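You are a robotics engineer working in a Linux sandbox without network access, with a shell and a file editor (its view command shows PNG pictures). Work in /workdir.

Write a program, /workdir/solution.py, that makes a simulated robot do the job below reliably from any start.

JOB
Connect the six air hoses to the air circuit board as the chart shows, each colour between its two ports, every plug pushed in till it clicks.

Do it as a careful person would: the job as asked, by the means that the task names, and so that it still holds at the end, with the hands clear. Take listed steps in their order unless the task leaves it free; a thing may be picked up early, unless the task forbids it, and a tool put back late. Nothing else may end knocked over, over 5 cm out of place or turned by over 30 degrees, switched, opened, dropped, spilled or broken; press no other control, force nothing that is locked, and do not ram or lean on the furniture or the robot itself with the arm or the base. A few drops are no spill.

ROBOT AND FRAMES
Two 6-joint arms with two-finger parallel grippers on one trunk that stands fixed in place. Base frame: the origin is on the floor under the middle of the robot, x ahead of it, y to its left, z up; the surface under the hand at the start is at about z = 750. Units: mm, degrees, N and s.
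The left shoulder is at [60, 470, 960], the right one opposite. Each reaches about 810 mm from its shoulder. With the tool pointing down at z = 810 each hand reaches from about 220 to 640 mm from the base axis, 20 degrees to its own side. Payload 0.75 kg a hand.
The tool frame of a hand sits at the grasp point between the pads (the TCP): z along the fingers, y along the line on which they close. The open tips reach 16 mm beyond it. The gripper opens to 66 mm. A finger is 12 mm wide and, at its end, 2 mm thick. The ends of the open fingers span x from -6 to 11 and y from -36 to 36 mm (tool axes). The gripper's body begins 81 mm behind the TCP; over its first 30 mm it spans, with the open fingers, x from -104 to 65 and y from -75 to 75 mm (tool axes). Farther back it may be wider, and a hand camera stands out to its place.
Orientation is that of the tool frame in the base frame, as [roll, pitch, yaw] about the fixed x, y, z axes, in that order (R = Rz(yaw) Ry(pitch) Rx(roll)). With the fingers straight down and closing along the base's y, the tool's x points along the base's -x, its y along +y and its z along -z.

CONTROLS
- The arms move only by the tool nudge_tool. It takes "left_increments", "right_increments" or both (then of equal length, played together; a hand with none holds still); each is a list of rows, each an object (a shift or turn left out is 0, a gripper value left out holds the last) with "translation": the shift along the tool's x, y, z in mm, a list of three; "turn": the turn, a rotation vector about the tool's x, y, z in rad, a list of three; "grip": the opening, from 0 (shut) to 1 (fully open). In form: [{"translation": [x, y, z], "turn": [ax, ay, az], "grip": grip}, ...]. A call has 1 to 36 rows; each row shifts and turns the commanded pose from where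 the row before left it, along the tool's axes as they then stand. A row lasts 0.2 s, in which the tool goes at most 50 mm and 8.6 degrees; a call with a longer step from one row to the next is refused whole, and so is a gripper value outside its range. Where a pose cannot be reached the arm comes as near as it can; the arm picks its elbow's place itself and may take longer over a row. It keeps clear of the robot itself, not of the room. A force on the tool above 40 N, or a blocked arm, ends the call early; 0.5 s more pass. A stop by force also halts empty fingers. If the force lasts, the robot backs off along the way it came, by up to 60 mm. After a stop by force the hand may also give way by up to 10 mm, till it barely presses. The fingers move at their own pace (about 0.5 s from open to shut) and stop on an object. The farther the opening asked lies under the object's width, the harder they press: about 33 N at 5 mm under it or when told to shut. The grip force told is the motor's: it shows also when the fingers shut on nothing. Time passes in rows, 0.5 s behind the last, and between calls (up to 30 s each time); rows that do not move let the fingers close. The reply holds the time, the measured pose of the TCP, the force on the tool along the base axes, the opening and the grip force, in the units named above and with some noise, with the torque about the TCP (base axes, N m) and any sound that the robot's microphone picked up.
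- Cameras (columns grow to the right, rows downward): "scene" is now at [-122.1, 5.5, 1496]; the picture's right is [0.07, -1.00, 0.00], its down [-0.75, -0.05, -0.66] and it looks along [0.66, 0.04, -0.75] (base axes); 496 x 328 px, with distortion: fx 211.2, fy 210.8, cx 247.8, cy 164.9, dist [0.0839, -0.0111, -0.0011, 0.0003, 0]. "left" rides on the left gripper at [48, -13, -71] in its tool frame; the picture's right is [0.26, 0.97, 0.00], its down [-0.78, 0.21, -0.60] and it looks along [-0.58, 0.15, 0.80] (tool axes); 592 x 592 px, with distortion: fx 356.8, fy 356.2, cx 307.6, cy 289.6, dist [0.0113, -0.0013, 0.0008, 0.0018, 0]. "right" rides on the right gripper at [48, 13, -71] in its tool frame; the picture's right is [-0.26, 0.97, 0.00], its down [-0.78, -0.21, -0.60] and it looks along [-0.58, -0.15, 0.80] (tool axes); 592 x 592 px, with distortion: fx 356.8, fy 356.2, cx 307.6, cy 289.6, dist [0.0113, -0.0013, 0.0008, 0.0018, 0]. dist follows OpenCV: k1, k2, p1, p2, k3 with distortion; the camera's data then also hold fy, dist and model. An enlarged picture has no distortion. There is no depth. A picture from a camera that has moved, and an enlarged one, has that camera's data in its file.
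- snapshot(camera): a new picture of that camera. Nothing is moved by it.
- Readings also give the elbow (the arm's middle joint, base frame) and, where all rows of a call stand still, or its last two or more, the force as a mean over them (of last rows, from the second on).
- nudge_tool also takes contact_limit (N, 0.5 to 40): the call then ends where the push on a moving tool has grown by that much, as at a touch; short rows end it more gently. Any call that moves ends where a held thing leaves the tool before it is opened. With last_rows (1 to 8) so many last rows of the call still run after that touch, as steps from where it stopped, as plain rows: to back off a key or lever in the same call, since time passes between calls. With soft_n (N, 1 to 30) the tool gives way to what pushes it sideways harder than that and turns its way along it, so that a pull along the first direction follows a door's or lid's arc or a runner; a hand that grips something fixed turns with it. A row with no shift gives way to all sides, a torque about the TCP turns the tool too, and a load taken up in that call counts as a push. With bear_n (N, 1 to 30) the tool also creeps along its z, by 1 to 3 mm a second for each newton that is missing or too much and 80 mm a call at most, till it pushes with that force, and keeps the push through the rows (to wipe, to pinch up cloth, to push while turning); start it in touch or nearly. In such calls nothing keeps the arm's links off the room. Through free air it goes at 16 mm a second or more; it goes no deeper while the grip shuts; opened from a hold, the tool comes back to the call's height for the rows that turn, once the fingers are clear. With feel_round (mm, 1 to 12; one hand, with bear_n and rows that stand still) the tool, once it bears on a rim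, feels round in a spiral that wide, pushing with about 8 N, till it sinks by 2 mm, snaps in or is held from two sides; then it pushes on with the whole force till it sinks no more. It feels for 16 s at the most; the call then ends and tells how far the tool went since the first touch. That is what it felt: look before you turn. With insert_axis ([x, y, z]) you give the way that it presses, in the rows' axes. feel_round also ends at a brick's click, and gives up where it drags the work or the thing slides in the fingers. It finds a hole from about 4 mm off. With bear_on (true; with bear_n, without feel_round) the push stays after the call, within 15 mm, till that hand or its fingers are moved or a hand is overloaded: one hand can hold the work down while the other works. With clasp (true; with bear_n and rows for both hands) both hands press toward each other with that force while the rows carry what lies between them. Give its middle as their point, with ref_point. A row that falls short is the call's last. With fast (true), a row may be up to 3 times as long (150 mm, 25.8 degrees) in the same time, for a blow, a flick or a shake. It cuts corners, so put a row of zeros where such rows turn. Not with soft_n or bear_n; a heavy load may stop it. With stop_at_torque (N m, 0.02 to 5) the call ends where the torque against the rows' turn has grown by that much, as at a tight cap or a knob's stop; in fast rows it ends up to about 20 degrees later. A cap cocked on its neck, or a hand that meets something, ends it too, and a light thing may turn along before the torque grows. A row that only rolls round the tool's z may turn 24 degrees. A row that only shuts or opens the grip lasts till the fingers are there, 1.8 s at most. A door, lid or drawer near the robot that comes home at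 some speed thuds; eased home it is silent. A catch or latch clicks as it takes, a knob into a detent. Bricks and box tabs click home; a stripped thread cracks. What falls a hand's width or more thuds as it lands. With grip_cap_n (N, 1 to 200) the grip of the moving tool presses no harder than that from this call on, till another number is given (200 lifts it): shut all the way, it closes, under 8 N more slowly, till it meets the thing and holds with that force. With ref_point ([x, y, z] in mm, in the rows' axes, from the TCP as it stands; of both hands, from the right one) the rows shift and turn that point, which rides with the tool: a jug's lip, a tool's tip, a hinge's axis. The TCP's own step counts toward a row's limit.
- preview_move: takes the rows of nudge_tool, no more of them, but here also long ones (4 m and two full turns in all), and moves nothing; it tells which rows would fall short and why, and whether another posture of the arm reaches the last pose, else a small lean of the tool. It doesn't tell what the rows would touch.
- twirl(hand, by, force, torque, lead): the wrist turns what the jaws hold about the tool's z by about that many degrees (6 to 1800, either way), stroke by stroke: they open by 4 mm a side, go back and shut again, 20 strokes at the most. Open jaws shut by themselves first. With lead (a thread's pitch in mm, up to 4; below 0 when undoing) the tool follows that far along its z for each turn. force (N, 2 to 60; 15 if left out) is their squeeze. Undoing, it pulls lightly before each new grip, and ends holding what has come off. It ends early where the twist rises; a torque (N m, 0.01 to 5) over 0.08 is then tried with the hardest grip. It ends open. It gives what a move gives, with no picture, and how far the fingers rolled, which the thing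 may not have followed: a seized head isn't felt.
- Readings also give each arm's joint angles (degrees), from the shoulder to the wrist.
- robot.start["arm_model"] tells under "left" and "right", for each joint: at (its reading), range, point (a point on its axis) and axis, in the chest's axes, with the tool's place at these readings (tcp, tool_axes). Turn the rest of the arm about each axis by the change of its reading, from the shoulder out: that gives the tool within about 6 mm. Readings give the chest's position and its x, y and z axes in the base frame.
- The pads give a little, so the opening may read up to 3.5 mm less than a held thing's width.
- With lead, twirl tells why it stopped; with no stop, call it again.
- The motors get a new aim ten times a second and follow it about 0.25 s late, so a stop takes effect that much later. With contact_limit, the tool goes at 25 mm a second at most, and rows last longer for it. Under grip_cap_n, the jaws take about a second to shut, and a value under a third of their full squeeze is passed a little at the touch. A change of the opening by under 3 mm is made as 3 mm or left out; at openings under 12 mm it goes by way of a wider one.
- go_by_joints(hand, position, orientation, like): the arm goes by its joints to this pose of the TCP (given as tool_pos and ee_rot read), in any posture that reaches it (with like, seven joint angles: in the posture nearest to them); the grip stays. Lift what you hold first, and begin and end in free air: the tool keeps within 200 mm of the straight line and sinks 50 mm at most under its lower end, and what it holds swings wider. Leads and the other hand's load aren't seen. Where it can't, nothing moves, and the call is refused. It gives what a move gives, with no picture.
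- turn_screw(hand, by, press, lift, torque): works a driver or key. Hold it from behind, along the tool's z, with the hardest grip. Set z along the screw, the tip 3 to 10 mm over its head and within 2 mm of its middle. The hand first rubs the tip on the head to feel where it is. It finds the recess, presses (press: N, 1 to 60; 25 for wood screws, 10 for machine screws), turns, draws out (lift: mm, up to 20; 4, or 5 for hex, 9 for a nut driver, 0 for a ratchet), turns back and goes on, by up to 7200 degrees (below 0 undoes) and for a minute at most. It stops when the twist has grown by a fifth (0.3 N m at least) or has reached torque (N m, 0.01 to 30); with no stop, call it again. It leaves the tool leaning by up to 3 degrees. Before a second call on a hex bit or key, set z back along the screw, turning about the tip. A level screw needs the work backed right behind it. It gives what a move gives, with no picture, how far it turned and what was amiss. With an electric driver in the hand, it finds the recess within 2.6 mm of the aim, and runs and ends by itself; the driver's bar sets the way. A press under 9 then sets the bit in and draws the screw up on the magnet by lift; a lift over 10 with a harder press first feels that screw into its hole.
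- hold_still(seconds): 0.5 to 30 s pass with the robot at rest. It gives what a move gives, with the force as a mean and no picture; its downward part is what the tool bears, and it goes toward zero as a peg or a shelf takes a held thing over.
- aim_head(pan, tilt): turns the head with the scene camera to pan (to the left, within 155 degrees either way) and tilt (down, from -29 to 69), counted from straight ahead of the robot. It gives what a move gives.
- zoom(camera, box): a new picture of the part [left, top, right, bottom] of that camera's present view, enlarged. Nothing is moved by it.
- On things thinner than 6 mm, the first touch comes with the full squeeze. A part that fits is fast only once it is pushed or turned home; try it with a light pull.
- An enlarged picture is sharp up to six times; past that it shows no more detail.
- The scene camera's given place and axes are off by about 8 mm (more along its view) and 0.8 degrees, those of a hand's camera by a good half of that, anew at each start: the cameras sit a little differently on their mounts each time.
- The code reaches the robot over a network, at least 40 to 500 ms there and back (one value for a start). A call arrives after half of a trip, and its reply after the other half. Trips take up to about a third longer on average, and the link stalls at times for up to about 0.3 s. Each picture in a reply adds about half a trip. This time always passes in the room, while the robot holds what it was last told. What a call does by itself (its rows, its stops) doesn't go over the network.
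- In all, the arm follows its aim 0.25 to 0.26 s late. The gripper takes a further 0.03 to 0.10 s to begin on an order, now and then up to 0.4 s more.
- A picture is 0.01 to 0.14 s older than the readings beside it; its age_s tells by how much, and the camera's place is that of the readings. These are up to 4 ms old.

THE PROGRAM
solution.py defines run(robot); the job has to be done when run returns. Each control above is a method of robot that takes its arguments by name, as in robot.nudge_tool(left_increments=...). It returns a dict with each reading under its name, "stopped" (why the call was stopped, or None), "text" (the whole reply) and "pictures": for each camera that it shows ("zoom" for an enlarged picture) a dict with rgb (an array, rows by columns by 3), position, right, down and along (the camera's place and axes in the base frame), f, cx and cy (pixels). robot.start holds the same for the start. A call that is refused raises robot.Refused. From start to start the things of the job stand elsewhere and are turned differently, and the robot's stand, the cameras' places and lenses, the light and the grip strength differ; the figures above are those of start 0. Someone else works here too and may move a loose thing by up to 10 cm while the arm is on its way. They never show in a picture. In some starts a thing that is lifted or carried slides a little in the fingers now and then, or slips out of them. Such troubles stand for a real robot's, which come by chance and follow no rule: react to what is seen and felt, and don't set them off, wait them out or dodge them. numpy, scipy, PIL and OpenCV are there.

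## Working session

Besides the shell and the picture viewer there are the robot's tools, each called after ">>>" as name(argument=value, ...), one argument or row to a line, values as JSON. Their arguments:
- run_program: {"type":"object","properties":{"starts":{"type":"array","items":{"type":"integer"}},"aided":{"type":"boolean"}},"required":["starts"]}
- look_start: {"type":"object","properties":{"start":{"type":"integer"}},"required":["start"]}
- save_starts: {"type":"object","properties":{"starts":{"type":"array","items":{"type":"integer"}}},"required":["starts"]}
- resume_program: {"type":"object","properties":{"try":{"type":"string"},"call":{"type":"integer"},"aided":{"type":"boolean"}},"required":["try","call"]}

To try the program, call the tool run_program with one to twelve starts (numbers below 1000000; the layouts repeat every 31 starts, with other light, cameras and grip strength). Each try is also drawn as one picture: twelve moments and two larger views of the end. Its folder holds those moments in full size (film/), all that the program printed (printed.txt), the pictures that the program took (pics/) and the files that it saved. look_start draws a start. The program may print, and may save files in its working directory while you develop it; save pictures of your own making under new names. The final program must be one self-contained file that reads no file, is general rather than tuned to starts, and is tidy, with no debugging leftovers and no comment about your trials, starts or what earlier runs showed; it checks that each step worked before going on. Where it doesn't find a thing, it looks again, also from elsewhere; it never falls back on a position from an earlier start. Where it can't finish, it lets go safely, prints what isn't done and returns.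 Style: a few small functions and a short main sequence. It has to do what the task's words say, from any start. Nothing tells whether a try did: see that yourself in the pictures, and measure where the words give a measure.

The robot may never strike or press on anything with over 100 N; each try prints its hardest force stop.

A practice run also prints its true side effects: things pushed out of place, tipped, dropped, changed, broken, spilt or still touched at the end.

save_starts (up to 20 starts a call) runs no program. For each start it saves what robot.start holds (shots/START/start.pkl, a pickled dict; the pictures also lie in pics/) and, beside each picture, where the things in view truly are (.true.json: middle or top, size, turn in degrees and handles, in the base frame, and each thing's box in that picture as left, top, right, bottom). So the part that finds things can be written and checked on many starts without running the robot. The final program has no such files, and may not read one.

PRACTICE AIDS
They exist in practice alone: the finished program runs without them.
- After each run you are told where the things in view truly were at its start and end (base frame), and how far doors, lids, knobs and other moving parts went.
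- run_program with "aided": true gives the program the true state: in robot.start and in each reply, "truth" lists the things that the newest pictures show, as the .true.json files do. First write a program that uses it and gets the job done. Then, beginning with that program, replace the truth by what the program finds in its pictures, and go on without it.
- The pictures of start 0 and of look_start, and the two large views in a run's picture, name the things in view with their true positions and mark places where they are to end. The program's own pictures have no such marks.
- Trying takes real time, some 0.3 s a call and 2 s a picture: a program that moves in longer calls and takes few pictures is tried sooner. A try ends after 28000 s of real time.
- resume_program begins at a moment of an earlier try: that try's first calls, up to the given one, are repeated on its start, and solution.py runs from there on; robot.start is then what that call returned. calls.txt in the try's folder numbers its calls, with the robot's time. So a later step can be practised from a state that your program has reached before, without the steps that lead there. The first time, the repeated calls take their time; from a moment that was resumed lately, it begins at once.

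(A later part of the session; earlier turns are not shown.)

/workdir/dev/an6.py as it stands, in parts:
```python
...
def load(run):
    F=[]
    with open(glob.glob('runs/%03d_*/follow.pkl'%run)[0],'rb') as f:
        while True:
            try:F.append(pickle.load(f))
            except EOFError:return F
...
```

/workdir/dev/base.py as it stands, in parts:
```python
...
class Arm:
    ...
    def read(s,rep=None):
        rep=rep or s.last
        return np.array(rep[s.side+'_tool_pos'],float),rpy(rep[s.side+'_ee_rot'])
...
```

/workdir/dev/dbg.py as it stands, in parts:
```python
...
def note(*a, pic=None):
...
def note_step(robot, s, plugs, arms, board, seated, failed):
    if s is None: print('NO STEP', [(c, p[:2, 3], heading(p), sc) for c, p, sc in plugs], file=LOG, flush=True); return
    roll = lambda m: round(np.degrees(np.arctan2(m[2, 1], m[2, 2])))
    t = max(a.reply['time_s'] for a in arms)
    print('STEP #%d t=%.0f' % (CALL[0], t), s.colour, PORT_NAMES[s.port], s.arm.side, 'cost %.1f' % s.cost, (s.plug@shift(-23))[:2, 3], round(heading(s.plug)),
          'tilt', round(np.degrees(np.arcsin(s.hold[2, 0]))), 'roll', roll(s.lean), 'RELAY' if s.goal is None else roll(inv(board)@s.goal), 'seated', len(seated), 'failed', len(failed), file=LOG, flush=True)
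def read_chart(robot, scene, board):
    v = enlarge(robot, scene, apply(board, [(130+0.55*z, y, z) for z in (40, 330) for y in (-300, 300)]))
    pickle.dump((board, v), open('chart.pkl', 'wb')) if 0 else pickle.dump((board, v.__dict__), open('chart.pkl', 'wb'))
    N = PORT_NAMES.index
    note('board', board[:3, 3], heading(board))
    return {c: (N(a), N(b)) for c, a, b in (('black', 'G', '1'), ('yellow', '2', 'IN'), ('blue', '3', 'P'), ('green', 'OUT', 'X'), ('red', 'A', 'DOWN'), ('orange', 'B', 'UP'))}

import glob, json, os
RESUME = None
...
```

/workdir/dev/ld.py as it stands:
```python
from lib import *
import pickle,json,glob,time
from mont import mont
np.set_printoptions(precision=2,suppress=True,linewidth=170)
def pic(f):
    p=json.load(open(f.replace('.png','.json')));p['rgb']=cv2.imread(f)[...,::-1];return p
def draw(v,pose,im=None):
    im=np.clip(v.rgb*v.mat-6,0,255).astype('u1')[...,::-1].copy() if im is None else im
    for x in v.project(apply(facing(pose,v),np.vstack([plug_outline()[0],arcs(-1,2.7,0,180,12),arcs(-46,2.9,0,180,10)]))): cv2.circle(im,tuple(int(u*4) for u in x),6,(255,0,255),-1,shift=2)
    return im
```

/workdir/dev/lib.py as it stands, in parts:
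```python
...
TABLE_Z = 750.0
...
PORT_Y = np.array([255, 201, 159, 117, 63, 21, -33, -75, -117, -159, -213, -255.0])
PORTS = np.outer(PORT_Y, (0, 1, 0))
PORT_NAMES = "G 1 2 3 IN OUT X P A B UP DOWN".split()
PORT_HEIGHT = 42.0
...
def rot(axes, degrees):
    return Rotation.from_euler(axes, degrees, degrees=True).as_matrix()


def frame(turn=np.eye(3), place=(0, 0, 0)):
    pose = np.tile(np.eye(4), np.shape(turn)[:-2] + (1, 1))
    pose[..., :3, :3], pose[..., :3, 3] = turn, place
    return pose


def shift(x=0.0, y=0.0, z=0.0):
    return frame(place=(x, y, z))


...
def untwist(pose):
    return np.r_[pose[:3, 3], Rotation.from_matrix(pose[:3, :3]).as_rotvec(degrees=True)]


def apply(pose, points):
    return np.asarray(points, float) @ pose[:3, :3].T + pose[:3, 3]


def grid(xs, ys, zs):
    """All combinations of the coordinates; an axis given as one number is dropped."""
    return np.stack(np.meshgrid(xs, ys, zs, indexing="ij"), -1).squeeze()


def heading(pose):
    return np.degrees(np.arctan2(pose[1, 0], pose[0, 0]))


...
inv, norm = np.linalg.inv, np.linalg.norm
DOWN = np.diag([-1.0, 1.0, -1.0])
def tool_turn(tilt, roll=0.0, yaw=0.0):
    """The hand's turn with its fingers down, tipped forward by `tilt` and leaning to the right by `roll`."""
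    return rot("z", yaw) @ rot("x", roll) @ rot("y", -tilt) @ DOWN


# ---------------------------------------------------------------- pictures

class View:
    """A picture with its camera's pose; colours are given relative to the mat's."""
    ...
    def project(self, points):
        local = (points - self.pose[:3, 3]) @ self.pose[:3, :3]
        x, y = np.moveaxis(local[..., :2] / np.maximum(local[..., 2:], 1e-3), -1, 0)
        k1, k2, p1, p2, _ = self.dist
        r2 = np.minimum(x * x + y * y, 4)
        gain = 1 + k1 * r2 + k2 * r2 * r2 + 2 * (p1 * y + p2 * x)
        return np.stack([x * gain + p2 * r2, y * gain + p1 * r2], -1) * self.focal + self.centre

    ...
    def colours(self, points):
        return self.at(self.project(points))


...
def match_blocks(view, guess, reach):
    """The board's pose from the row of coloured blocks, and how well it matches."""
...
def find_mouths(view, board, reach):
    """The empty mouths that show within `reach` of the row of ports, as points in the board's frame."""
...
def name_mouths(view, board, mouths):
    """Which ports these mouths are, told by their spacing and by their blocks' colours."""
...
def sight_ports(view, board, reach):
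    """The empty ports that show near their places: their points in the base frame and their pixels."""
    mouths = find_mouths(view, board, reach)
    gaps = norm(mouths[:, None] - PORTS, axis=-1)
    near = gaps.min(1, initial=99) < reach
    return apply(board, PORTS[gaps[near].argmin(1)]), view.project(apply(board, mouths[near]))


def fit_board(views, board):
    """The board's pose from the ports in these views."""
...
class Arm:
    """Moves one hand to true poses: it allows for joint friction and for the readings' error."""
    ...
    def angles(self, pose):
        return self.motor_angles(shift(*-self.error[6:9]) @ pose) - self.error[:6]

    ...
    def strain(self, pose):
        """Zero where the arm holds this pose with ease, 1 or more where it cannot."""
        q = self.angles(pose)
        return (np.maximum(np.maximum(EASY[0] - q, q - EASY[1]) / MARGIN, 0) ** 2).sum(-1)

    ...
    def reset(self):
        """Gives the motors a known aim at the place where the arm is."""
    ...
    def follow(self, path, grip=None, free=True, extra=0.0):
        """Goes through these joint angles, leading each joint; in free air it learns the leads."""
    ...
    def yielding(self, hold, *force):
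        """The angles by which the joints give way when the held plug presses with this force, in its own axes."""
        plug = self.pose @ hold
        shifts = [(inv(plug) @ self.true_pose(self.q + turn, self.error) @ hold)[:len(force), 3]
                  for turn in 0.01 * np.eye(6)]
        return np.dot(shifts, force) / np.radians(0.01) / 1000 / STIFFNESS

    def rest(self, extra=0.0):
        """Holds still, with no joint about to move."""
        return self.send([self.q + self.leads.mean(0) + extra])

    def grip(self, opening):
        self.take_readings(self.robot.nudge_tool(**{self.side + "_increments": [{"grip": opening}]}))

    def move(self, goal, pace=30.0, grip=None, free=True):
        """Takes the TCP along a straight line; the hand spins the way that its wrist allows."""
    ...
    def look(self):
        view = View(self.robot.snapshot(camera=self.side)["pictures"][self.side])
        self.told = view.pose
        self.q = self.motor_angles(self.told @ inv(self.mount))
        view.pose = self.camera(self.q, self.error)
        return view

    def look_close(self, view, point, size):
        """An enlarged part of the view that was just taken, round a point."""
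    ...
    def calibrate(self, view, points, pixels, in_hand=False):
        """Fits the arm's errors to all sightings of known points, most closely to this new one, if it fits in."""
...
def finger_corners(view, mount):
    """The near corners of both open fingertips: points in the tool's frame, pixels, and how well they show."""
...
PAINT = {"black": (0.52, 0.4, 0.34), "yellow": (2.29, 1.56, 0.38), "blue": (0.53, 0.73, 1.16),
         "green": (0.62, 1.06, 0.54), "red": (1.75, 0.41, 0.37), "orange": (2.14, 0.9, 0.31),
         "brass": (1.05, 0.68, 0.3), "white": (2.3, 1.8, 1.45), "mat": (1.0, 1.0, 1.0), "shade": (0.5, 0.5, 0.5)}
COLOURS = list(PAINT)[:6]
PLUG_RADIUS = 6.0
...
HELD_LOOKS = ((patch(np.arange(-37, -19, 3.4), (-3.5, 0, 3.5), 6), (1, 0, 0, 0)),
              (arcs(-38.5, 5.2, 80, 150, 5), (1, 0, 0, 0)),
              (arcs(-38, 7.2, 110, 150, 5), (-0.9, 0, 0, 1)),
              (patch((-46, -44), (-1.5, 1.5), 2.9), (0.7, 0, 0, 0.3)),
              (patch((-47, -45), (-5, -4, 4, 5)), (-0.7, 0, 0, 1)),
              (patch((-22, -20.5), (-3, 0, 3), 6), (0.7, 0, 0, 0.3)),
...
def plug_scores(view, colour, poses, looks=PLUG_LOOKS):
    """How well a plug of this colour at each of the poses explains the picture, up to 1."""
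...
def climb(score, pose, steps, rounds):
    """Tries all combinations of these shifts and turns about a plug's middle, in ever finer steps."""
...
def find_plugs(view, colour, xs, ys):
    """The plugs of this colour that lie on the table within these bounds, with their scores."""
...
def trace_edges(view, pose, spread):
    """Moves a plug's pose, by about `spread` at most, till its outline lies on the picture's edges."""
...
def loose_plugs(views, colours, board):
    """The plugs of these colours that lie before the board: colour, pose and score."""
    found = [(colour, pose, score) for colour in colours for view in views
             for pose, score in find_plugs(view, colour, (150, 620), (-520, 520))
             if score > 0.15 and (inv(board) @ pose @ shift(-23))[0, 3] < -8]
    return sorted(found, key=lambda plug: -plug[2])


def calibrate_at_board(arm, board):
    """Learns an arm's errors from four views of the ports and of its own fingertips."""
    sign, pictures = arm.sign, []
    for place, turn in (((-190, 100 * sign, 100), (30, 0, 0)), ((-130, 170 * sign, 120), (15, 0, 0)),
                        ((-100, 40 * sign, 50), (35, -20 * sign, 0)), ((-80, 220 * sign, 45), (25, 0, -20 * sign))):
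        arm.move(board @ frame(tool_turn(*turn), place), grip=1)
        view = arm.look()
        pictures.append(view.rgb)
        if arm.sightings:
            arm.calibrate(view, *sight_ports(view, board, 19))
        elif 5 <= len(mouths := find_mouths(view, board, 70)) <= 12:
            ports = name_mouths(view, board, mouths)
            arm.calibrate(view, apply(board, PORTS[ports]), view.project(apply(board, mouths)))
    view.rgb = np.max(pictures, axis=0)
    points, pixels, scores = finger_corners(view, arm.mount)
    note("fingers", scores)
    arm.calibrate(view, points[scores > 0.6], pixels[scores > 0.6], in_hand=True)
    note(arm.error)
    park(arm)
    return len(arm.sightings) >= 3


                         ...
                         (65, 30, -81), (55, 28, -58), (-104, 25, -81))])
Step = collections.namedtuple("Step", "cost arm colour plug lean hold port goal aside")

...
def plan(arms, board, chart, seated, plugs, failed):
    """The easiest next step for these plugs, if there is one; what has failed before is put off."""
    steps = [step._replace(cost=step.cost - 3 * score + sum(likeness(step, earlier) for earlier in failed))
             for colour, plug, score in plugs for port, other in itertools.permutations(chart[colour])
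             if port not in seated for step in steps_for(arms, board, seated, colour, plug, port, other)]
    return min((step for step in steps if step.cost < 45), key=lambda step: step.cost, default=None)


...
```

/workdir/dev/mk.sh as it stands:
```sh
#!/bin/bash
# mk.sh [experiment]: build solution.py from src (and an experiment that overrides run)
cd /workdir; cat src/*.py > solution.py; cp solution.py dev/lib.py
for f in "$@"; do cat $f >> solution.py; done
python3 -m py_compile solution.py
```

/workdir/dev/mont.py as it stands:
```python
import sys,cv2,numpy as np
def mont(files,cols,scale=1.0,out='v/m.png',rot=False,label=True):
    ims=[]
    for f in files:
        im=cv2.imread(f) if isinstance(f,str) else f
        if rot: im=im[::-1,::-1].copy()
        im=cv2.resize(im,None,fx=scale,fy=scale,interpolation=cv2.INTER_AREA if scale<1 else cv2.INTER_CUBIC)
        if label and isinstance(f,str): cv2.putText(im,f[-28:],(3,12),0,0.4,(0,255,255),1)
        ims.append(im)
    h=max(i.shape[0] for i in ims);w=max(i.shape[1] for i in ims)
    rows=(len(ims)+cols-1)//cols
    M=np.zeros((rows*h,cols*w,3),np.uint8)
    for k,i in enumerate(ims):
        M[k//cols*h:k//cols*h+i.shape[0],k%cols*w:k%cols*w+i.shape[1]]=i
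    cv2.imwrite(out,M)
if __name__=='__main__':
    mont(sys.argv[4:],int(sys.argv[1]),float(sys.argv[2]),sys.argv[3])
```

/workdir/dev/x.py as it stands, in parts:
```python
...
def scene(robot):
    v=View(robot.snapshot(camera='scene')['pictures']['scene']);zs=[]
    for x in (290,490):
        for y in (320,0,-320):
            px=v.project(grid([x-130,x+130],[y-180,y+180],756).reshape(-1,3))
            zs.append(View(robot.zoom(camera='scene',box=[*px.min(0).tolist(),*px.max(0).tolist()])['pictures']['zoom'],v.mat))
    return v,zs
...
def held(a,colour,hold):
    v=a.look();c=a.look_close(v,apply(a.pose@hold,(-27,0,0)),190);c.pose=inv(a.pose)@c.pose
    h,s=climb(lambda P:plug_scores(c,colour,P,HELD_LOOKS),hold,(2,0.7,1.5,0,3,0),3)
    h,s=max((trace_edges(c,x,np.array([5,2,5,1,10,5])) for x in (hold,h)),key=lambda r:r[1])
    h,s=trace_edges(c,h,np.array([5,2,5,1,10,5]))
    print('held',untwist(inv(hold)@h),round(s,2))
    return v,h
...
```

View /workdir/v/m.png

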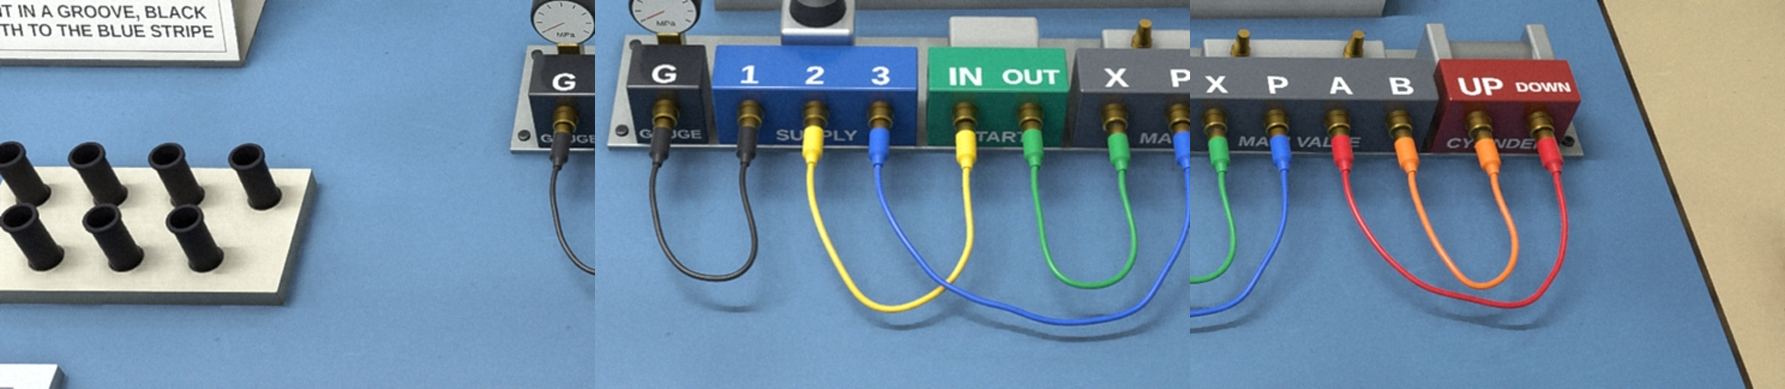

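```bash
cd /workdir && cat > dev/t11.py <<'E'
from ld import *
sc=sorted(glob.glob('runs/030_start5/pics/*scene.png'))[1:]
def sv(f):
    n=int(f.split('/')[-1][:3]);v=View(pic(f));return v,[View(pic(f'runs/030_start5/pics/{n+k:03d}_zoom.png'),v.mat) for k in range(1,7)]
v,zs=sv(sc[0]);board=fit_board(zs[3:],match_blocks(v,shift(550,0,792),120)[0]);print(board[:3,3],heading(board))
for f in sc[1::2]:
    v,zs=sv(f);e=set()
    for z in zs[3:]:
        m=find_mouths(z,board,6);e|=set(norm(m[:,None]-PORTS,axis=-1).argmin(1))
    print(f[-13:],[PORT_NAMES[p] for p in range(12) if p not in e])
ims=[]
for r in ('036_start5','036_start9','036_start14'):
    board,d=pickle.load(open(f'runs/{r}/chart.pkl','rb'));v=View.__new__(View);v.__dict__=d
    g=grid(0,np.arange(300,-300,-1.),np.arange(330,120,-1.)).transpose(1,0,2);g[...,0]=130+0.55*g[...,2]
    ims.append(np.clip(v.colours(apply(board,g))*v.mat-6,0,255).astype('u1')[...,::-1])
    ims.append(np.clip(v.rgb*v.mat-6,0,255).astype('u1')[:210,:,::-1])
mont(ims,2,1.2,'v/m.png')
E
python3 dev/t11.py
```

```text
[ 506.7  -110.54  792.  ] -0.6150970775048831
037_scene.png []
166_scene.png ['2', 'IN']
244_scene.png ['2', 'IN', 'P']
336_scene.png ['G', '2', '3', 'IN', 'P']
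420_scene.png ['G', '1', '2', '3', 'IN', 'X', 'P']
488_scene.png ['G', '1', '2', '3', 'IN', 'OUT', 'X', 'P']
623_scene.png ['G', '1', '2', '3', 'IN', 'OUT', 'X', 'P', 'A']
705_scene.png ['G', '1', '2', '3', 'IN', 'OUT', 'X', 'P', 'A', 'UP', 'DOWN']
```

View /workdir/v/m.png

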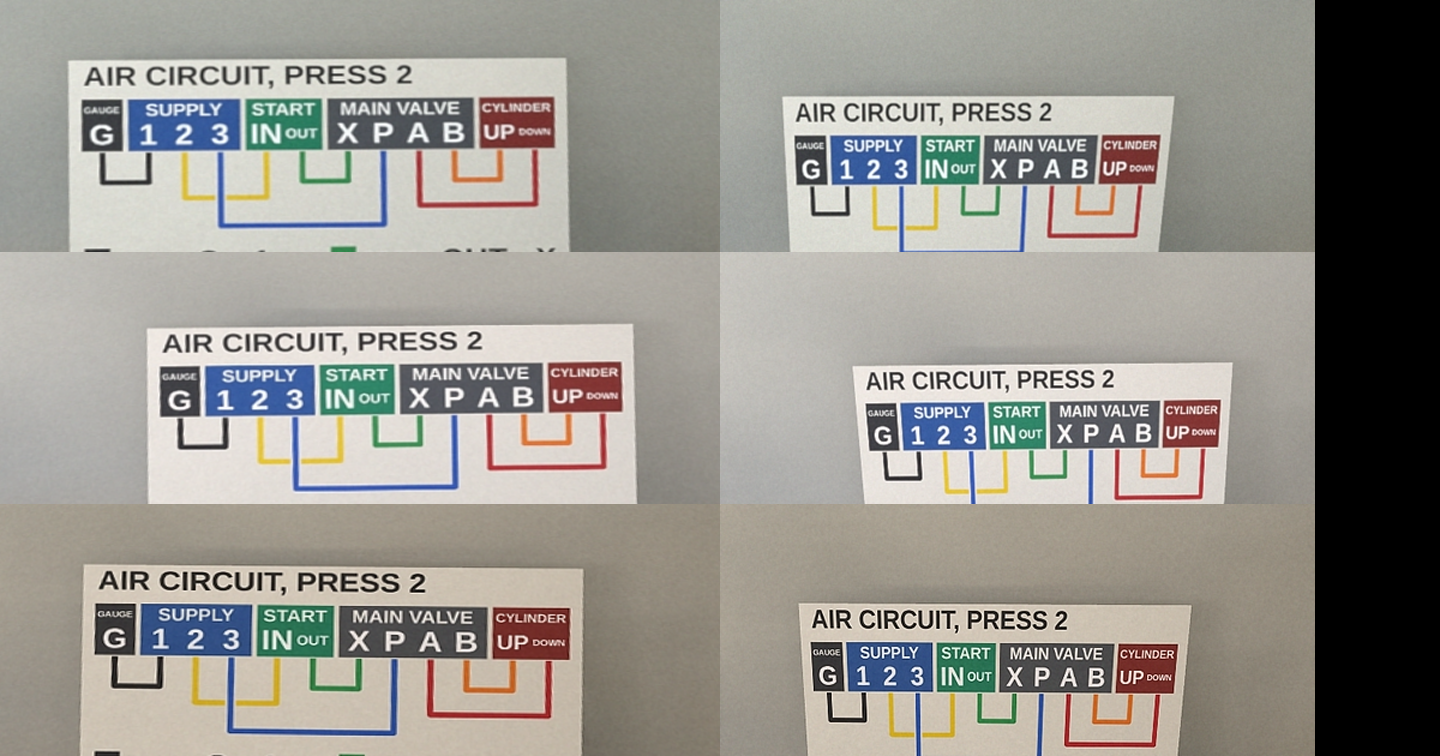

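```bash
cd /workdir && cat > src/f_table.py <<'E'


# ---------------------------------------------------------------- the table

def park(arm):
    arm.move(frame(DOWN, (330, 400 * arm.sign, 1100)), pace=45)


def enlarge(robot, scene, points):
    pixels = scene.project(points.reshape(-1, 3))
    box = [*pixels.min(0).tolist(), *pixels.max(0).tolist()]
    return View(robot.zoom(camera="scene", box=box)["pictures"]["zoom"], scene.mat)


def survey(robot):
    """The scene camera's view and six enlarged parts of it that cover the mat, the farther ones last."""
    scene = View(robot.snapshot(camera="scene")["pictures"]["scene"])
    return scene, [enlarge(robot, scene, grid((x - 130, x + 130), (y - 180, y + 180), TABLE_Z + PLUG_RADIUS))
                   for x in (290, 490) for y in (320, 0, -320)]


def read_chart(robot, scene, board):
    """Each colour's two ports, from the lines that run down from the ports' names on the chart; or None."""
    plane = grid(0, np.arange(330, -330, -1.0), np.arange(130, 290, 2.0))
    plane[..., 0] = 130 + 0.55 * plane[..., 2]
    plane = apply(board, plane)
    seen = cv2.blur(enlarge(robot, scene, plane).colours(plane), (7, 2)) + 0.01
    ink = 1 - seen / np.minimum(np.roll(seen, 7, axis=0), np.roll(seen, -7, axis=0))
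    combs = np.int32(np.arange(230, 430)[:, None, None] - np.outer(np.arange(0.6, 0.86, 0.004), PORT_Y)).reshape(-1, 12)
    scores = np.sqrt(ink.max(-1).clip(0))[combs].prod(1)
    comb, row = np.unravel_index(scores.argmax(), scores.shape)
    lines = ink[combs[comb], row]
    paints = np.repeat([1 - np.divide(PAINT[colour], PAINT["white"]) for colour in COLOURS], 2, axis=0)
    likeness = paints @ lines.T / np.outer(norm(paints, axis=1), norm(lines, axis=1))
    slots, ports = linear_sum_assignment(-likeness)
    note("chart", lines.max(1).min().round(2), likeness[slots, ports].min().round(3), np.sort(ports.reshape(6, 2)).ravel())
    if lines.max(1).min() > 0.2 and likeness[slots, ports].min() > 0.9:
        return dict(zip(COLOURS, ports.reshape(6, 2).tolist()))


def find_board(robot):
    """The board's pose and the chart, looked for with the head at several angles if need be."""
    for pan, tilt in ((0, 52), (0, 46), (8, 50), (-8, 50)):
        robot.aim_head(pan=pan, tilt=tilt)
        scene, views = survey(robot)
        board = fit_board(views[3:], match_blocks(scene, shift(550, 0, TABLE_Z + PORT_HEIGHT), 150)[0])
        note("board", board[:3, 3], heading(board), len(empty_ports(views, board)))
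        if len(empty_ports(views, board)) >= 8 and (chart := read_chart(robot, scene, board)):
            return board, chart
    return None, None


def empty_ports(views, board):
    return {int(norm(mouth - PORTS, axis=1).argmin()) for view in views[3:] for mouth in find_mouths(view, board, 6)
            if norm(mouth - PORTS, axis=1).min() < 6}


def loose_plugs(views, colours, board):
    """The plugs of these colours that lie before the board: colour, pose and score."""
    return [(colour, pose, score) for colour in colours for view in views
            for pose, score in find_plugs(view, colour, (150, 620), (-520, 520))
            if score > 0.15 and (inv(board) @ pose @ shift(-23))[0, 3] < -8]


def search_by_hand(arms):
    """Views of the mat from both hands, also of the strip that the robot hides from its head."""
    views = []
    for arm in arms:
        for x, y in ((390, 330), (390, 110), (250, 60), (250, 220), (250, 380)):
            arm.move(frame(DOWN, (x, y * arm.sign, 900)), pace=45, grip=1)
            views.append(arm.look())
        park(arm)
    return views


def calibrate_at_board(arm, board):
    """Learns an arm's errors from four views of the ports and of its own fingertips."""
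    sign, pictures = arm.sign, []
    for place, turn in (((-190, 100 * sign, 100), (30, 0, 0)), ((-130, 170 * sign, 120), (15, 0, 0)),
                        ((-100, 40 * sign, 50), (35, -20 * sign, 0)), ((-80, 220 * sign, 45), (25, 0, -20 * sign))):
        arm.move(board @ frame(tool_turn(*turn), place), grip=1)
        view = arm.look()
        pictures.append(view.rgb)
        if arm.sightings:
            arm.calibrate(view, *sight_ports(view, board, 19))
        elif 4 <= len(mouths := find_mouths(view, board, 70)) <= 12:
            ports = name_mouths(view, board, mouths)
            arm.calibrate(view, apply(board, PORTS[ports]), view.project(apply(board, mouths)))
    view.rgb = np.max(pictures, axis=0)
    points, pixels, scores = finger_corners(view, arm.mount)
    note("fingers", scores * 100)
    arm.calibrate(view, points[scores > 0.6], pixels[scores > 0.6], in_hand=True)
    note(arm.error)
    park(arm)
    return len(arm.sightings) >= 3
E
cat > src/h_act.py <<'E'


# ---------------------------------------------------------------- taking and plugging in

OPENING = 0.36
PECKS = [(0, 0), *(2.2 * rot("z", angle)[:2, 0] for angle in (90, 330, 210, 30, 150, 270))]
WIGGLES = ((0, 0), (0, 0), (0, 0.8), (0.8, 0), (-0.8, 0), (0, -0.8), (0, 0.8), (0, 0))


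def holding(arm):
    return 8.5 < arm.width < 13.5


def creep(arm, goal):
    return arm.move(goal, pace=15 if norm((goal - arm.pose)[:3, 3]) > 8 else 1.5)


def over(step, plug, height, back=0.0):
    """The hand's pose at this height over its grasp of a plug."""
    return plug @ step.lean @ shift(-back, 0, height) @ inv(step.hold)


def sight_plug(step):
    """The pose of a step's plug on the mat as the hand's camera sees it from close by, or None."""
    arm, plug = step.arm, step.plug
    for _ in range(3):
        arm.move(over(step, plug, 50))
        x, y, _ = apply(plug, (-23, 0, 0))
        found = find_plugs(arm.look(), step.colour, (x - 70, x + 70), (y - 70, y + 70))
        note("look", *[(untwist(inv(plug) @ p)[[0, 1, 5]], int(100 * s)) for p, s in found])
        expected, (plug, _) = plug, max(found, key=lambda candidate: candidate[1], default=(None, 0))
        if plug is None or arm.strain(over(step, plug, 0)) > 1:
            return None
        if norm((plug - expected)[:3, 3]) < 20:
            return plug


def pick(step):
    """Takes a step's plug from the mat and lifts it; tells whether it is held."""
    arm, plug = step.arm, sight_plug(step)
    if plug is None or not all(creep(arm, over(step, plug, height)) for height in (30, 22, 14)):
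        return False
    for height in range(6, -15, -4):
        arm.move(over(step, plug, height), pace=3, free=False)
        if (arm.pose - over(step, plug, height))[2, 3] > 3:
            break
    note("down", height, (inv(over(step, plug, 0) @ step.hold) @ arm.pose @ step.hold)[:3, 3], arm.reply[arm.side + "_force"])
    arm.move(shift(z=-2.5) @ arm.pose, free=False)
    arm.grip(0)
    note("width", arm.width)
    if holding(arm):
        arm.move(over(step, plug, 30), pace=15)
        arm.move(over(step, plug, 75, 8))
    return holding(arm)


def withdraw(arm, hold, line):
    """Draws the held plug straight out of its port."""
    for force in (6, 12, 16, 20):
        if (inv(line) @ arm.pose @ hold)[0, 3] > 0:
            press(arm, hold, line, -2, -force)
    arm.move(line @ shift(-22) @ inv(hold), pace=8, free=False)


def take_from_port(step):
    """Takes a plug that is in its port but hasn't clicked, and draws it out; tells whether it is held."""
    arm = step.arm
    for height in (40, 25, 15, 7, 0):
        creep(arm, over(step, step.plug, height))
    arm.grip(0)
    note("from port", arm.width)
    if holding(arm):
        withdraw(arm, step.hold, step.plug @ shift(-LOOSE_DEPTH) @ step.lean)
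    return holding(arm)


def measure_hold(arm, view, colour, hold):
    """The plug's pose in the hand, or None where it doesn't show or can't be plugged in as it is held."""
    close = arm.look_close(view, apply(arm.pose @ hold, (-27, 0, 0)), 190)
    close.pose = inv(arm.pose) @ close.pose
    spread = np.array([5, 2, 5, 1, 10, 5])
    rough, score = climb(lambda tried: plug_scores(close, colour, tried, HELD_LOOKS), hold, (2, 0.7, 1.5, 0, 3, 0), 3)
    found, _ = max((trace_edges(close, start, spread) for start in (hold, rough)), key=lambda fit: fit[1])
    found, agreement = trace_edges(close, found, spread)
    note("held", untwist(inv(hold) @ found)[[0, 1, 2, 4, 5]], round(score, 2), round(agreement, 2), pic=(close, found))
    return found if agreement > 0.33 and inv(found)[0, 3] < -22 else None


def press(arm, hold, line, advance, force):
    """Moves the held plug on along a line, with this force behind it."""
    depth = (inv(line) @ arm.pose @ hold)[0, 3]
    arm.follow([arm.angles(line @ shift(depth + advance) @ inv(hold))], free=False, extra=arm.yielding(hold, force))


def enter(arm, hold, line):
    """Brings the tip up to the mouth along this line and presses lightly; tells whether it went in."""
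    for gap in (19, 14, 10, 6.5, 4):
        creep(arm, line @ shift(-gap) @ inv(hold))
    trace = [(inv(line) @ arm.pose @ hold)[:3, 3]]
    for force in (0, 2, 4, 6, 8, 10, 10):
        depth, *across = (inv(line) @ arm.pose @ hold)[:3, 3]
        press(arm, hold, line @ shift(0, *np.multiply(across, depth > 0.5)), 1.5, force)
        trace.append((inv(line) @ arm.pose @ hold)[:3, 3])
    note("enter", trace[0], trace[3], trace[-1])
    return (inv(line) @ arm.pose @ hold)[0, 3] > 2


def push_home(arm, hold):
    """Pushes ever harder, easing the plug straight in between, till it clicks; tells whether it is fast."""
    line, snaps, trace = arm.pose @ hold, arm.snaps, []
    for force, wiggle in zip((16, 18, 20, 22, 24, 26, 28, 31), WIGGLES):
        arm.rest(arm.yielding(hold, force, 0, 1))
        trace.append("%d:%.1f,%.1f" % (force, *(inv(line) @ arm.pose @ hold)[:3:2, 3]))
        if arm.snaps > snaps or (inv(line) @ arm.pose @ hold)[0, 3] > 9:
            break
        press(arm, hold, line @ shift(0, *wiggle), 0.5, 8)
    arm.rest()
    home = arm.pose @ hold
    arm.rest(arm.yielding(hold, -6))
    note("push", *trace, arm.snaps - snaps, "pull", (inv(home) @ arm.pose @ hold)[0, 3].round(1))
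    fast = arm.snaps > snaps and (inv(home) @ arm.pose @ hold)[0, 3] > -2
    if fast:
        arm.rest(arm.yielding(hold, 12))
        arm.rest()
    return fast


def plug_in(step, board):
    """Sights the port and the held plug from close by and plugs it in; tells whether it is home."""
    arm, hold = step.arm, step.hold
    for pecks in (PECKS[:2], PECKS[:4], PECKS[:1] + PECKS[4:]):
        turn = (step.goal @ inv(hold))[:3, :3]
        arm.move(frame(turn, step.goal[:3, 3] - turn @ (0, -22 * arm.sign, 70)))
        view = arm.look()
        arm.calibrate(view, *sight_ports(view, board, 8))
        if not holding(arm) or (hold := measure_hold(arm, view, step.colour, hold)) is None:
            return False
        arm.move(step.goal @ shift(-27, 0, 20) @ inv(hold))
        for across in pecks:
            line = shift(z=0.6) @ step.goal @ shift(0, *across)
            entered = holding(arm) and enter(arm, hold, line)
            if entered and push_home(arm, hold):
                return True
            withdraw(arm, hold, line)
            if entered or not holding(arm):
                break
    return False


def lay_down(step):
    """Lays the held plug on the mat before its port."""
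    for height in (70, 3):
        step.arm.move(shift(z=height) @ step.aside @ inv(step.hold), pace=20, free=False)


def let_go(arm):
    arm.grip(OPENING)
    arm.move(arm.pose @ shift(z=-25), pace=15, free=False)
    arm.move(shift(z=80) @ arm.pose)
    park(arm)


def carry_out(step, board):
    """Takes a plug to its port, or else lays it down; tells whether it is home."""
    step.arm.move(shift(z=80) @ over(step, step.plug, 50), pace=45, grip=OPENING)
    take = take_from_port if step.plug[2, 3] > TABLE_Z + PORT_HEIGHT / 2 else pick
    home = take(step) and step.goal is not None and plug_in(step, board)
    if holding(step.arm) and not home:
        lay_down(step)
    let_go(step.arm)
    return home
E
cat > src/i_job.py <<'E'


# ---------------------------------------------------------------- the job

def next_step(robot, arms, board, chart, seated, failed):
    """Looks at the table, strikes off ports that show empty and plans a step; None where none is left or found."""
    views = survey(robot)[1]
    empty = empty_ports(views, board)
    seated -= empty
    colours = [colour for colour, ports in chart.items() if not seated >= set(ports)]
    unsure = {step.port for step in failed} - seated - empty
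    plugs = [(colour, board @ shift(LOOSE_DEPTH, PORT_Y[port]), 0.0)
             for colour in colours for port in chart[colour] if port in unsure]
    plugs += loose_plugs(views, colours, board)
    step = plan(arms, board, chart, seated, plugs, failed)
    if colours and (step is None or step.cost > 15):
        note("search", step and step.cost)
        plugs += loose_plugs(search_by_hand(arms), colours, board)
        step = plan(arms, board, chart, seated, plugs, failed)
    note_step(robot, step, plugs, arms, board, seated, failed)
    return step


def run(robot):
    arms = [Arm(robot, side) for side in ("left", "right")]
    for arm in arms:
        park(arm)
        arm.reset()
    board, chart = find_board(robot)
    if board is None or not all(calibrate_at_board(arm, board) or calibrate_at_board(arm, board) for arm in arms):
        print("Not done: no hose is connected, as the board or its chart could not be made out.")
        return
    seated, failed = set(), []
    while len(failed) < 12 and (step := next_step(robot, arms, board, chart, seated, failed)):
        if carry_out(step, board):
            seated.add(step.port)
        else:
            failed.append(step)
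    left = [name for port, name in enumerate(PORT_NAMES) if port not in seated]
    print("Not done: no plug has clicked in " + ", ".join(left) if left else "All six hoses are connected.")
E
python3 - <<'E'
s=open('/workdir/dev/dbg.py').read()
a=s.index("def read_chart");b=s.index("import glob, json")
s=s[:a]+s[b:]
open('/workdir/dev/dbg.py','w').write(s)
s=open('/workdir/src/g_plan.py').read()
s=s.replace('Step = coll','LOOSE_DEPTH = 7.0       # of a plug that is in its port but has not clicked\nStep = coll')
s=s.replace("likeness","repetition")
open('/workdir/src/g_plan.py','w').write(s)
E
dev/mk.sh dev/dbg.py; cat > dev/t12.py <<'E'
from ld import *
import lib
lib.note=print
for r in ('036_start5','036_start9','036_start14'):
    board,d=pickle.load(open(f'runs/{r}/chart.pkl','rb'));v=View.__new__(View);v.__dict__=d
    lib.enlarge=lambda *a:v
    t=time.time();print(read_chart(None,None,board),time.time()-t)
E
python3 dev/t12.py
```

```text
chart 0.64 0.999 [ 0  1  2  4  3  7  5  6  8 11  9 10]
{'black': [1, 0], 'yellow': [4, 2], 'blue': [3, 7], 'green': [6, 5], 'red': [8, 11], 'orange': [9, 10]} 0.0605931282043457
chart 0.61 0.999 [ 0  1  2  4  3  7  5  6  8 11  9 10]
{'black': [1, 0], 'yellow': [2, 4], 'blue': [7, 3], 'green': [6, 5], 'red': [8, 11], 'orange': [9, 10]} 0.018634319305419922
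chart 0.68 0.999 [ 0  1  2  4  3  7  5  6  8 11  9 10]
{'black': [0, 1], 'yellow': [2, 4], 'blue': [7, 3], 'green': [5, 6], 'red': [8, 11], 'orange': [9, 10]} 0.01629352569580078
```

```bash
cd /workdir && wc -l src/*.py dev/dbg.py && cat src/a_geom.py src/b_view.py src/c_board.py
```

```text
   71 src/a_geom.py
   64 src/b_view.py
   78 src/c_board.py
  194 src/d_arm.py
  125 src/e_plug.py
   95 src/f_table.py
   76 src/g_plan.py
  171 src/h_act.py
   40 src/i_job.py
   70 dev/dbg.py
  984 total
import collections
import contextlib
import itertools
from functools import cached_property

import cv2
import numpy as np
from scipy.optimize import least_squares, linear_sum_assignment
from scipy.spatial.transform import Rotation

TABLE_Z = 750.0

# The board's frame: origin amid the port mouths, x into the ports, y to the left, z up.
PORT_Y = np.array([255, 201, 159, 117, 63, 21, -33, -75, -117, -159, -213, -255.0])
PORTS = np.outer(PORT_Y, (0, 1, 0))
PORT_NAMES = "G 1 2 3 IN OUT X P A B UP DOWN".split()
PORT_HEIGHT = 42.0
BLOCKS = ((0, 0, (0.5, 0.4, 0.33)), (1, 3, (0.5, 0.75, 1.1)), (4, 5, (0.45, 1.1, 0.7)),
          (6, 9, (1.0, 0.85, 0.75)), (10, 11, (1.7, 0.4, 0.3)))
FACE_X, TOP_Z = 12.0, 21.0


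# ---------------------------------------------------------------- geometry

def rot(axes, degrees):
    return Rotation.from_euler(axes, degrees, degrees=True).as_matrix()


def frame(turn=np.eye(3), place=(0, 0, 0)):
    pose = np.tile(np.eye(4), np.shape(turn)[:-2] + (1, 1))
    pose[..., :3, :3], pose[..., :3, 3] = turn, place
    return pose


def shift(x=0.0, y=0.0, z=0.0):
    return frame(place=(x, y, z))


def twist(six):
    """The pose given by three shifts (mm) and a rotation vector (degrees)."""
    return frame(Rotation.from_rotvec(six[..., 3:], degrees=True).as_matrix(), six[..., :3])


def untwist(pose):
    return np.r_[pose[:3, 3], Rotation.from_matrix(pose[:3, :3]).as_rotvec(degrees=True)]


def apply(pose, points):
    return np.asarray(points, float) @ pose[:3, :3].T + pose[:3, 3]


def grid(xs, ys, zs):
    """All combinations of the coordinates; an axis given as one number is dropped."""
    return np.stack(np.meshgrid(xs, ys, zs, indexing="ij"), -1).squeeze()


def heading(pose):
    return np.degrees(np.arctan2(pose[1, 0], pose[0, 0]))


def wrap(degrees):
    return (degrees + 180) % 360 - 180


inv, norm = np.linalg.inv, np.linalg.norm
DOWN = np.diag([-1.0, 1.0, -1.0])


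def tool_turn(tilt, roll=0.0, yaw=0.0):
    """The hand's turn with its fingers down, tipped forward by `tilt` and leaning to the right by `roll`."""
    return rot("z", yaw) @ rot("x", roll) @ rot("y", -tilt) @ DOWN


# ---------------------------------------------------------------- pictures

class View:
    """A picture with its camera's pose; colours are given relative to the mat's."""

    def __init__(self, picture, mat=None):
        axes = np.array([picture[k] for k in ("right", "down", "along")]).T
        self.pose = frame(Rotation.from_matrix(axes).as_matrix(), picture["position"])
        self.focal = np.array([picture["f"], picture.get("fy", picture["f"])])
        self.centre = np.array([picture["cx"], picture["cy"]])
        self.dist = picture.get("dist", np.zeros(5))
        self.rgb = picture["rgb"].astype(np.float32) + 6
        self.mat = self.mat_colour() if mat is None else mat
        self.rgb /= self.mat.astype(np.float32)

    def mat_colour(self):
        red, green, blue = cv2.blur(self.rgb, (5, 5)).reshape(-1, 3).T
        bluish = (red < 0.9 * green) & (red > 0.62 * green) & (blue > 1.07 * green) \
            & (blue < 1.42 * green) & (green > 60)
        return np.median(self.rgb.reshape(-1, 3)[bluish], axis=0)

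    @cached_property
    def shares(self):
        return shares(self.rgb)

    def project(self, points):
        local = (points - self.pose[:3, 3]) @ self.pose[:3, :3]
        x, y = np.moveaxis(local[..., :2] / np.maximum(local[..., 2:], 1e-3), -1, 0)
        k1, k2, p1, p2, _ = self.dist
        r2 = np.minimum(x * x + y * y, 4)
        gain = 1 + k1 * r2 + k2 * r2 * r2 + 2 * (p1 * y + p2 * x)
        return np.stack([x * gain + p2 * r2, y * gain + p1 * r2], -1) * self.focal + self.centre

    def at(self, pixels):
        """Colours at a table of pixels; zero outside the picture."""
        return cv2.remap(self.rgb, np.clip(pixels, -9, 9999).astype(np.float32), None, cv2.INTER_LINEAR)

    def colours(self, points):
        return self.at(self.project(points))


def brassiness(rgb):
    return np.maximum(rgb[..., :2].min(-1) - rgb[..., 2], 0) / (rgb.sum(-1) + 0.1)


def chroma(rgb):
    """Colour without brightness; the mat and all outside the picture are at zero."""
    return (rgb - rgb.mean(-1, keepdims=True)) / (rgb.sum(-1, keepdims=True) + 0.1)


def peak(values, index):
    """The place of a maximum between its neighbours in a row of values."""
    before, top, after = values[index - 1:index + 2]
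    return index + 0.5 * (before - after) / min(before - 2 * top + after, -1e-9)


def solve(residuals, start, spread, scale):
    """Robust least squares that keeps within about `spread` of zero where the data say nothing."""
    def both(x):
        misses = residuals(x) / scale
        return np.r_[np.sign(misses) * np.sqrt(np.log1p(misses ** 2)), x / spread]
    return least_squares(both, start, x_scale=spread, method="lm", max_nfev=120).x


# ---------------------------------------------------------------- the board

def match_blocks(view, guess, reach):
    """The board's pose from the row of coloured blocks, and how well it matches."""
    step, (half_x, half_y) = 3.0, (45, 300)
    xs, ys = (np.arange(-half, half + 1, step) for half in (half_x, half_y))
    model = np.ones((len(xs), len(ys), 3), np.float32)
    for first, last, colour in BLOCKS:
        model[np.ix_(abs(xs) < 34, (ys < PORT_Y[first] + 24) & (ys > PORT_Y[last] - 24))] = colour
    best = (-1, guess)
    for yaw in np.arange(-12, 13, 1.5):
        pose = guess @ frame(rot("z", yaw))
        seen = view.colours(apply(pose, grid(np.arange(-half_x - reach, half_x + reach + 1, step) + 12,
                                             np.arange(-half_y - reach, half_y + reach + 1, step), TOP_Z)))
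        scores = cv2.matchTemplate(chroma(seen), chroma(model), cv2.TM_CCORR_NORMED)
        _, score, _, (col, row) = cv2.minMaxLoc(scores)
        if score > best[0]:
            best = (score, pose @ shift(row * step - reach, col * step - reach))
    return best[1], best[0]


def find_mouths(view, board, reach):
    """The empty mouths that show within `reach` of the row of ports, as points in the board's frame."""
    step = 0.25
    across = np.arange(-5.25, 5.3, step)
    ring = np.clip(np.hypot(*np.meshgrid(across, across)) - 3.3, 0, 1).astype(np.float32)
    plane = grid(0, *(np.arange(-half, half, step) for half in (265 + reach, 6 + reach)))
    brass = brassiness(view.colours(apply(board, plane)))
    scores = cv2.matchTemplate(brass, ring, cv2.TM_CCOEFF) / (ring.size * ring.var())
    scores = np.clip(scores / 0.06, 0, 1) * cv2.matchTemplate(brass, ring, cv2.TM_CCOEFF_NORMED)
    tops = (scores > 0.72) & (scores == cv2.dilate(scores, np.ones((41, 41))))
    return in_line(np.array([plane[0, 0] + (0, peak(scores[:, col], row) * step + 5.25, peak(scores[row], col) * step + 5.25)
                             for row, col in np.argwhere(tops[1:-1, 1:-1]) + 1]).reshape(-1, 3))


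def in_line(mouths):
    """The largest set of these points that lie in one nearly level row."""
    rows = [abs(np.cross(mouths - first, last - first)[:, 0]) < 2 * norm(last - first)
            for first, last in itertools.combinations(mouths, 2) if abs(last - first)[2] < 0.25 * norm(last - first)]
    return mouths[max(rows, key=sum)] if rows else mouths[np.argsort(abs(mouths[:, 2]))[:1]]


def name_mouths(view, board, mouths):
    """Which ports these mouths are, told by their spacing and by their blocks' colours."""
    around = np.array([(FACE_X, y, z) for y in (-17, -13, 13, 17) for z in (-4, 2, 8)])
    faces = chroma(np.median(view.colours(apply(board, mouths[:, None] + around)), axis=1))
    blocks = chroma(np.array([c for first, last, c in BLOCKS for _ in range(first, last + 1)]))
    unlike = np.minimum(norm(faces[:, None] - blocks, axis=-1) / 0.06, 3) ** 2

    def cost(ports):
        stretch, slide = np.polyfit(PORT_Y[ports], mouths[:, 1], 1)
        misses = mouths[:, 1] - slide - stretch * PORT_Y[ports]
        return (misses @ misses / 4 + ((stretch - 1) / 0.12) ** 2 + unlike[range(len(ports)), ports].sum()
                + (np.mean(mouths[:, 1] - PORT_Y[ports]) / 30) ** 2)
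    return min((list(ports)[::-1] for ports in itertools.combinations(range(12), len(mouths))), key=cost)


def sight_ports(view, board, reach):
    """The empty ports that show near their places: their points in the base frame and their pixels."""
    mouths = find_mouths(view, board, reach)
    gaps = norm(mouths[:, None] - PORTS, axis=-1)
    near = gaps.min(1, initial=99) < reach
    return apply(board, PORTS[gaps[near].argmin(1)]), view.project(apply(board, mouths[near]))


def fit_board(views, board):
    """The board's pose from the ports in these views."""
    seen = [(view, *sight_ports(view, board, 19)) for view in views]

    def moved(x):
        return board @ twist(np.r_[x[:2], 0, 0, 0, x[2]])

    def misses(x):
        return np.concatenate([view.project(apply(moved(x) @ inv(board), points)) - pixels
                               for view, points, pixels in seen]).ravel()
    return moved(solve(misses, np.zeros(3), np.array([50, 50, 5]), 4))
```

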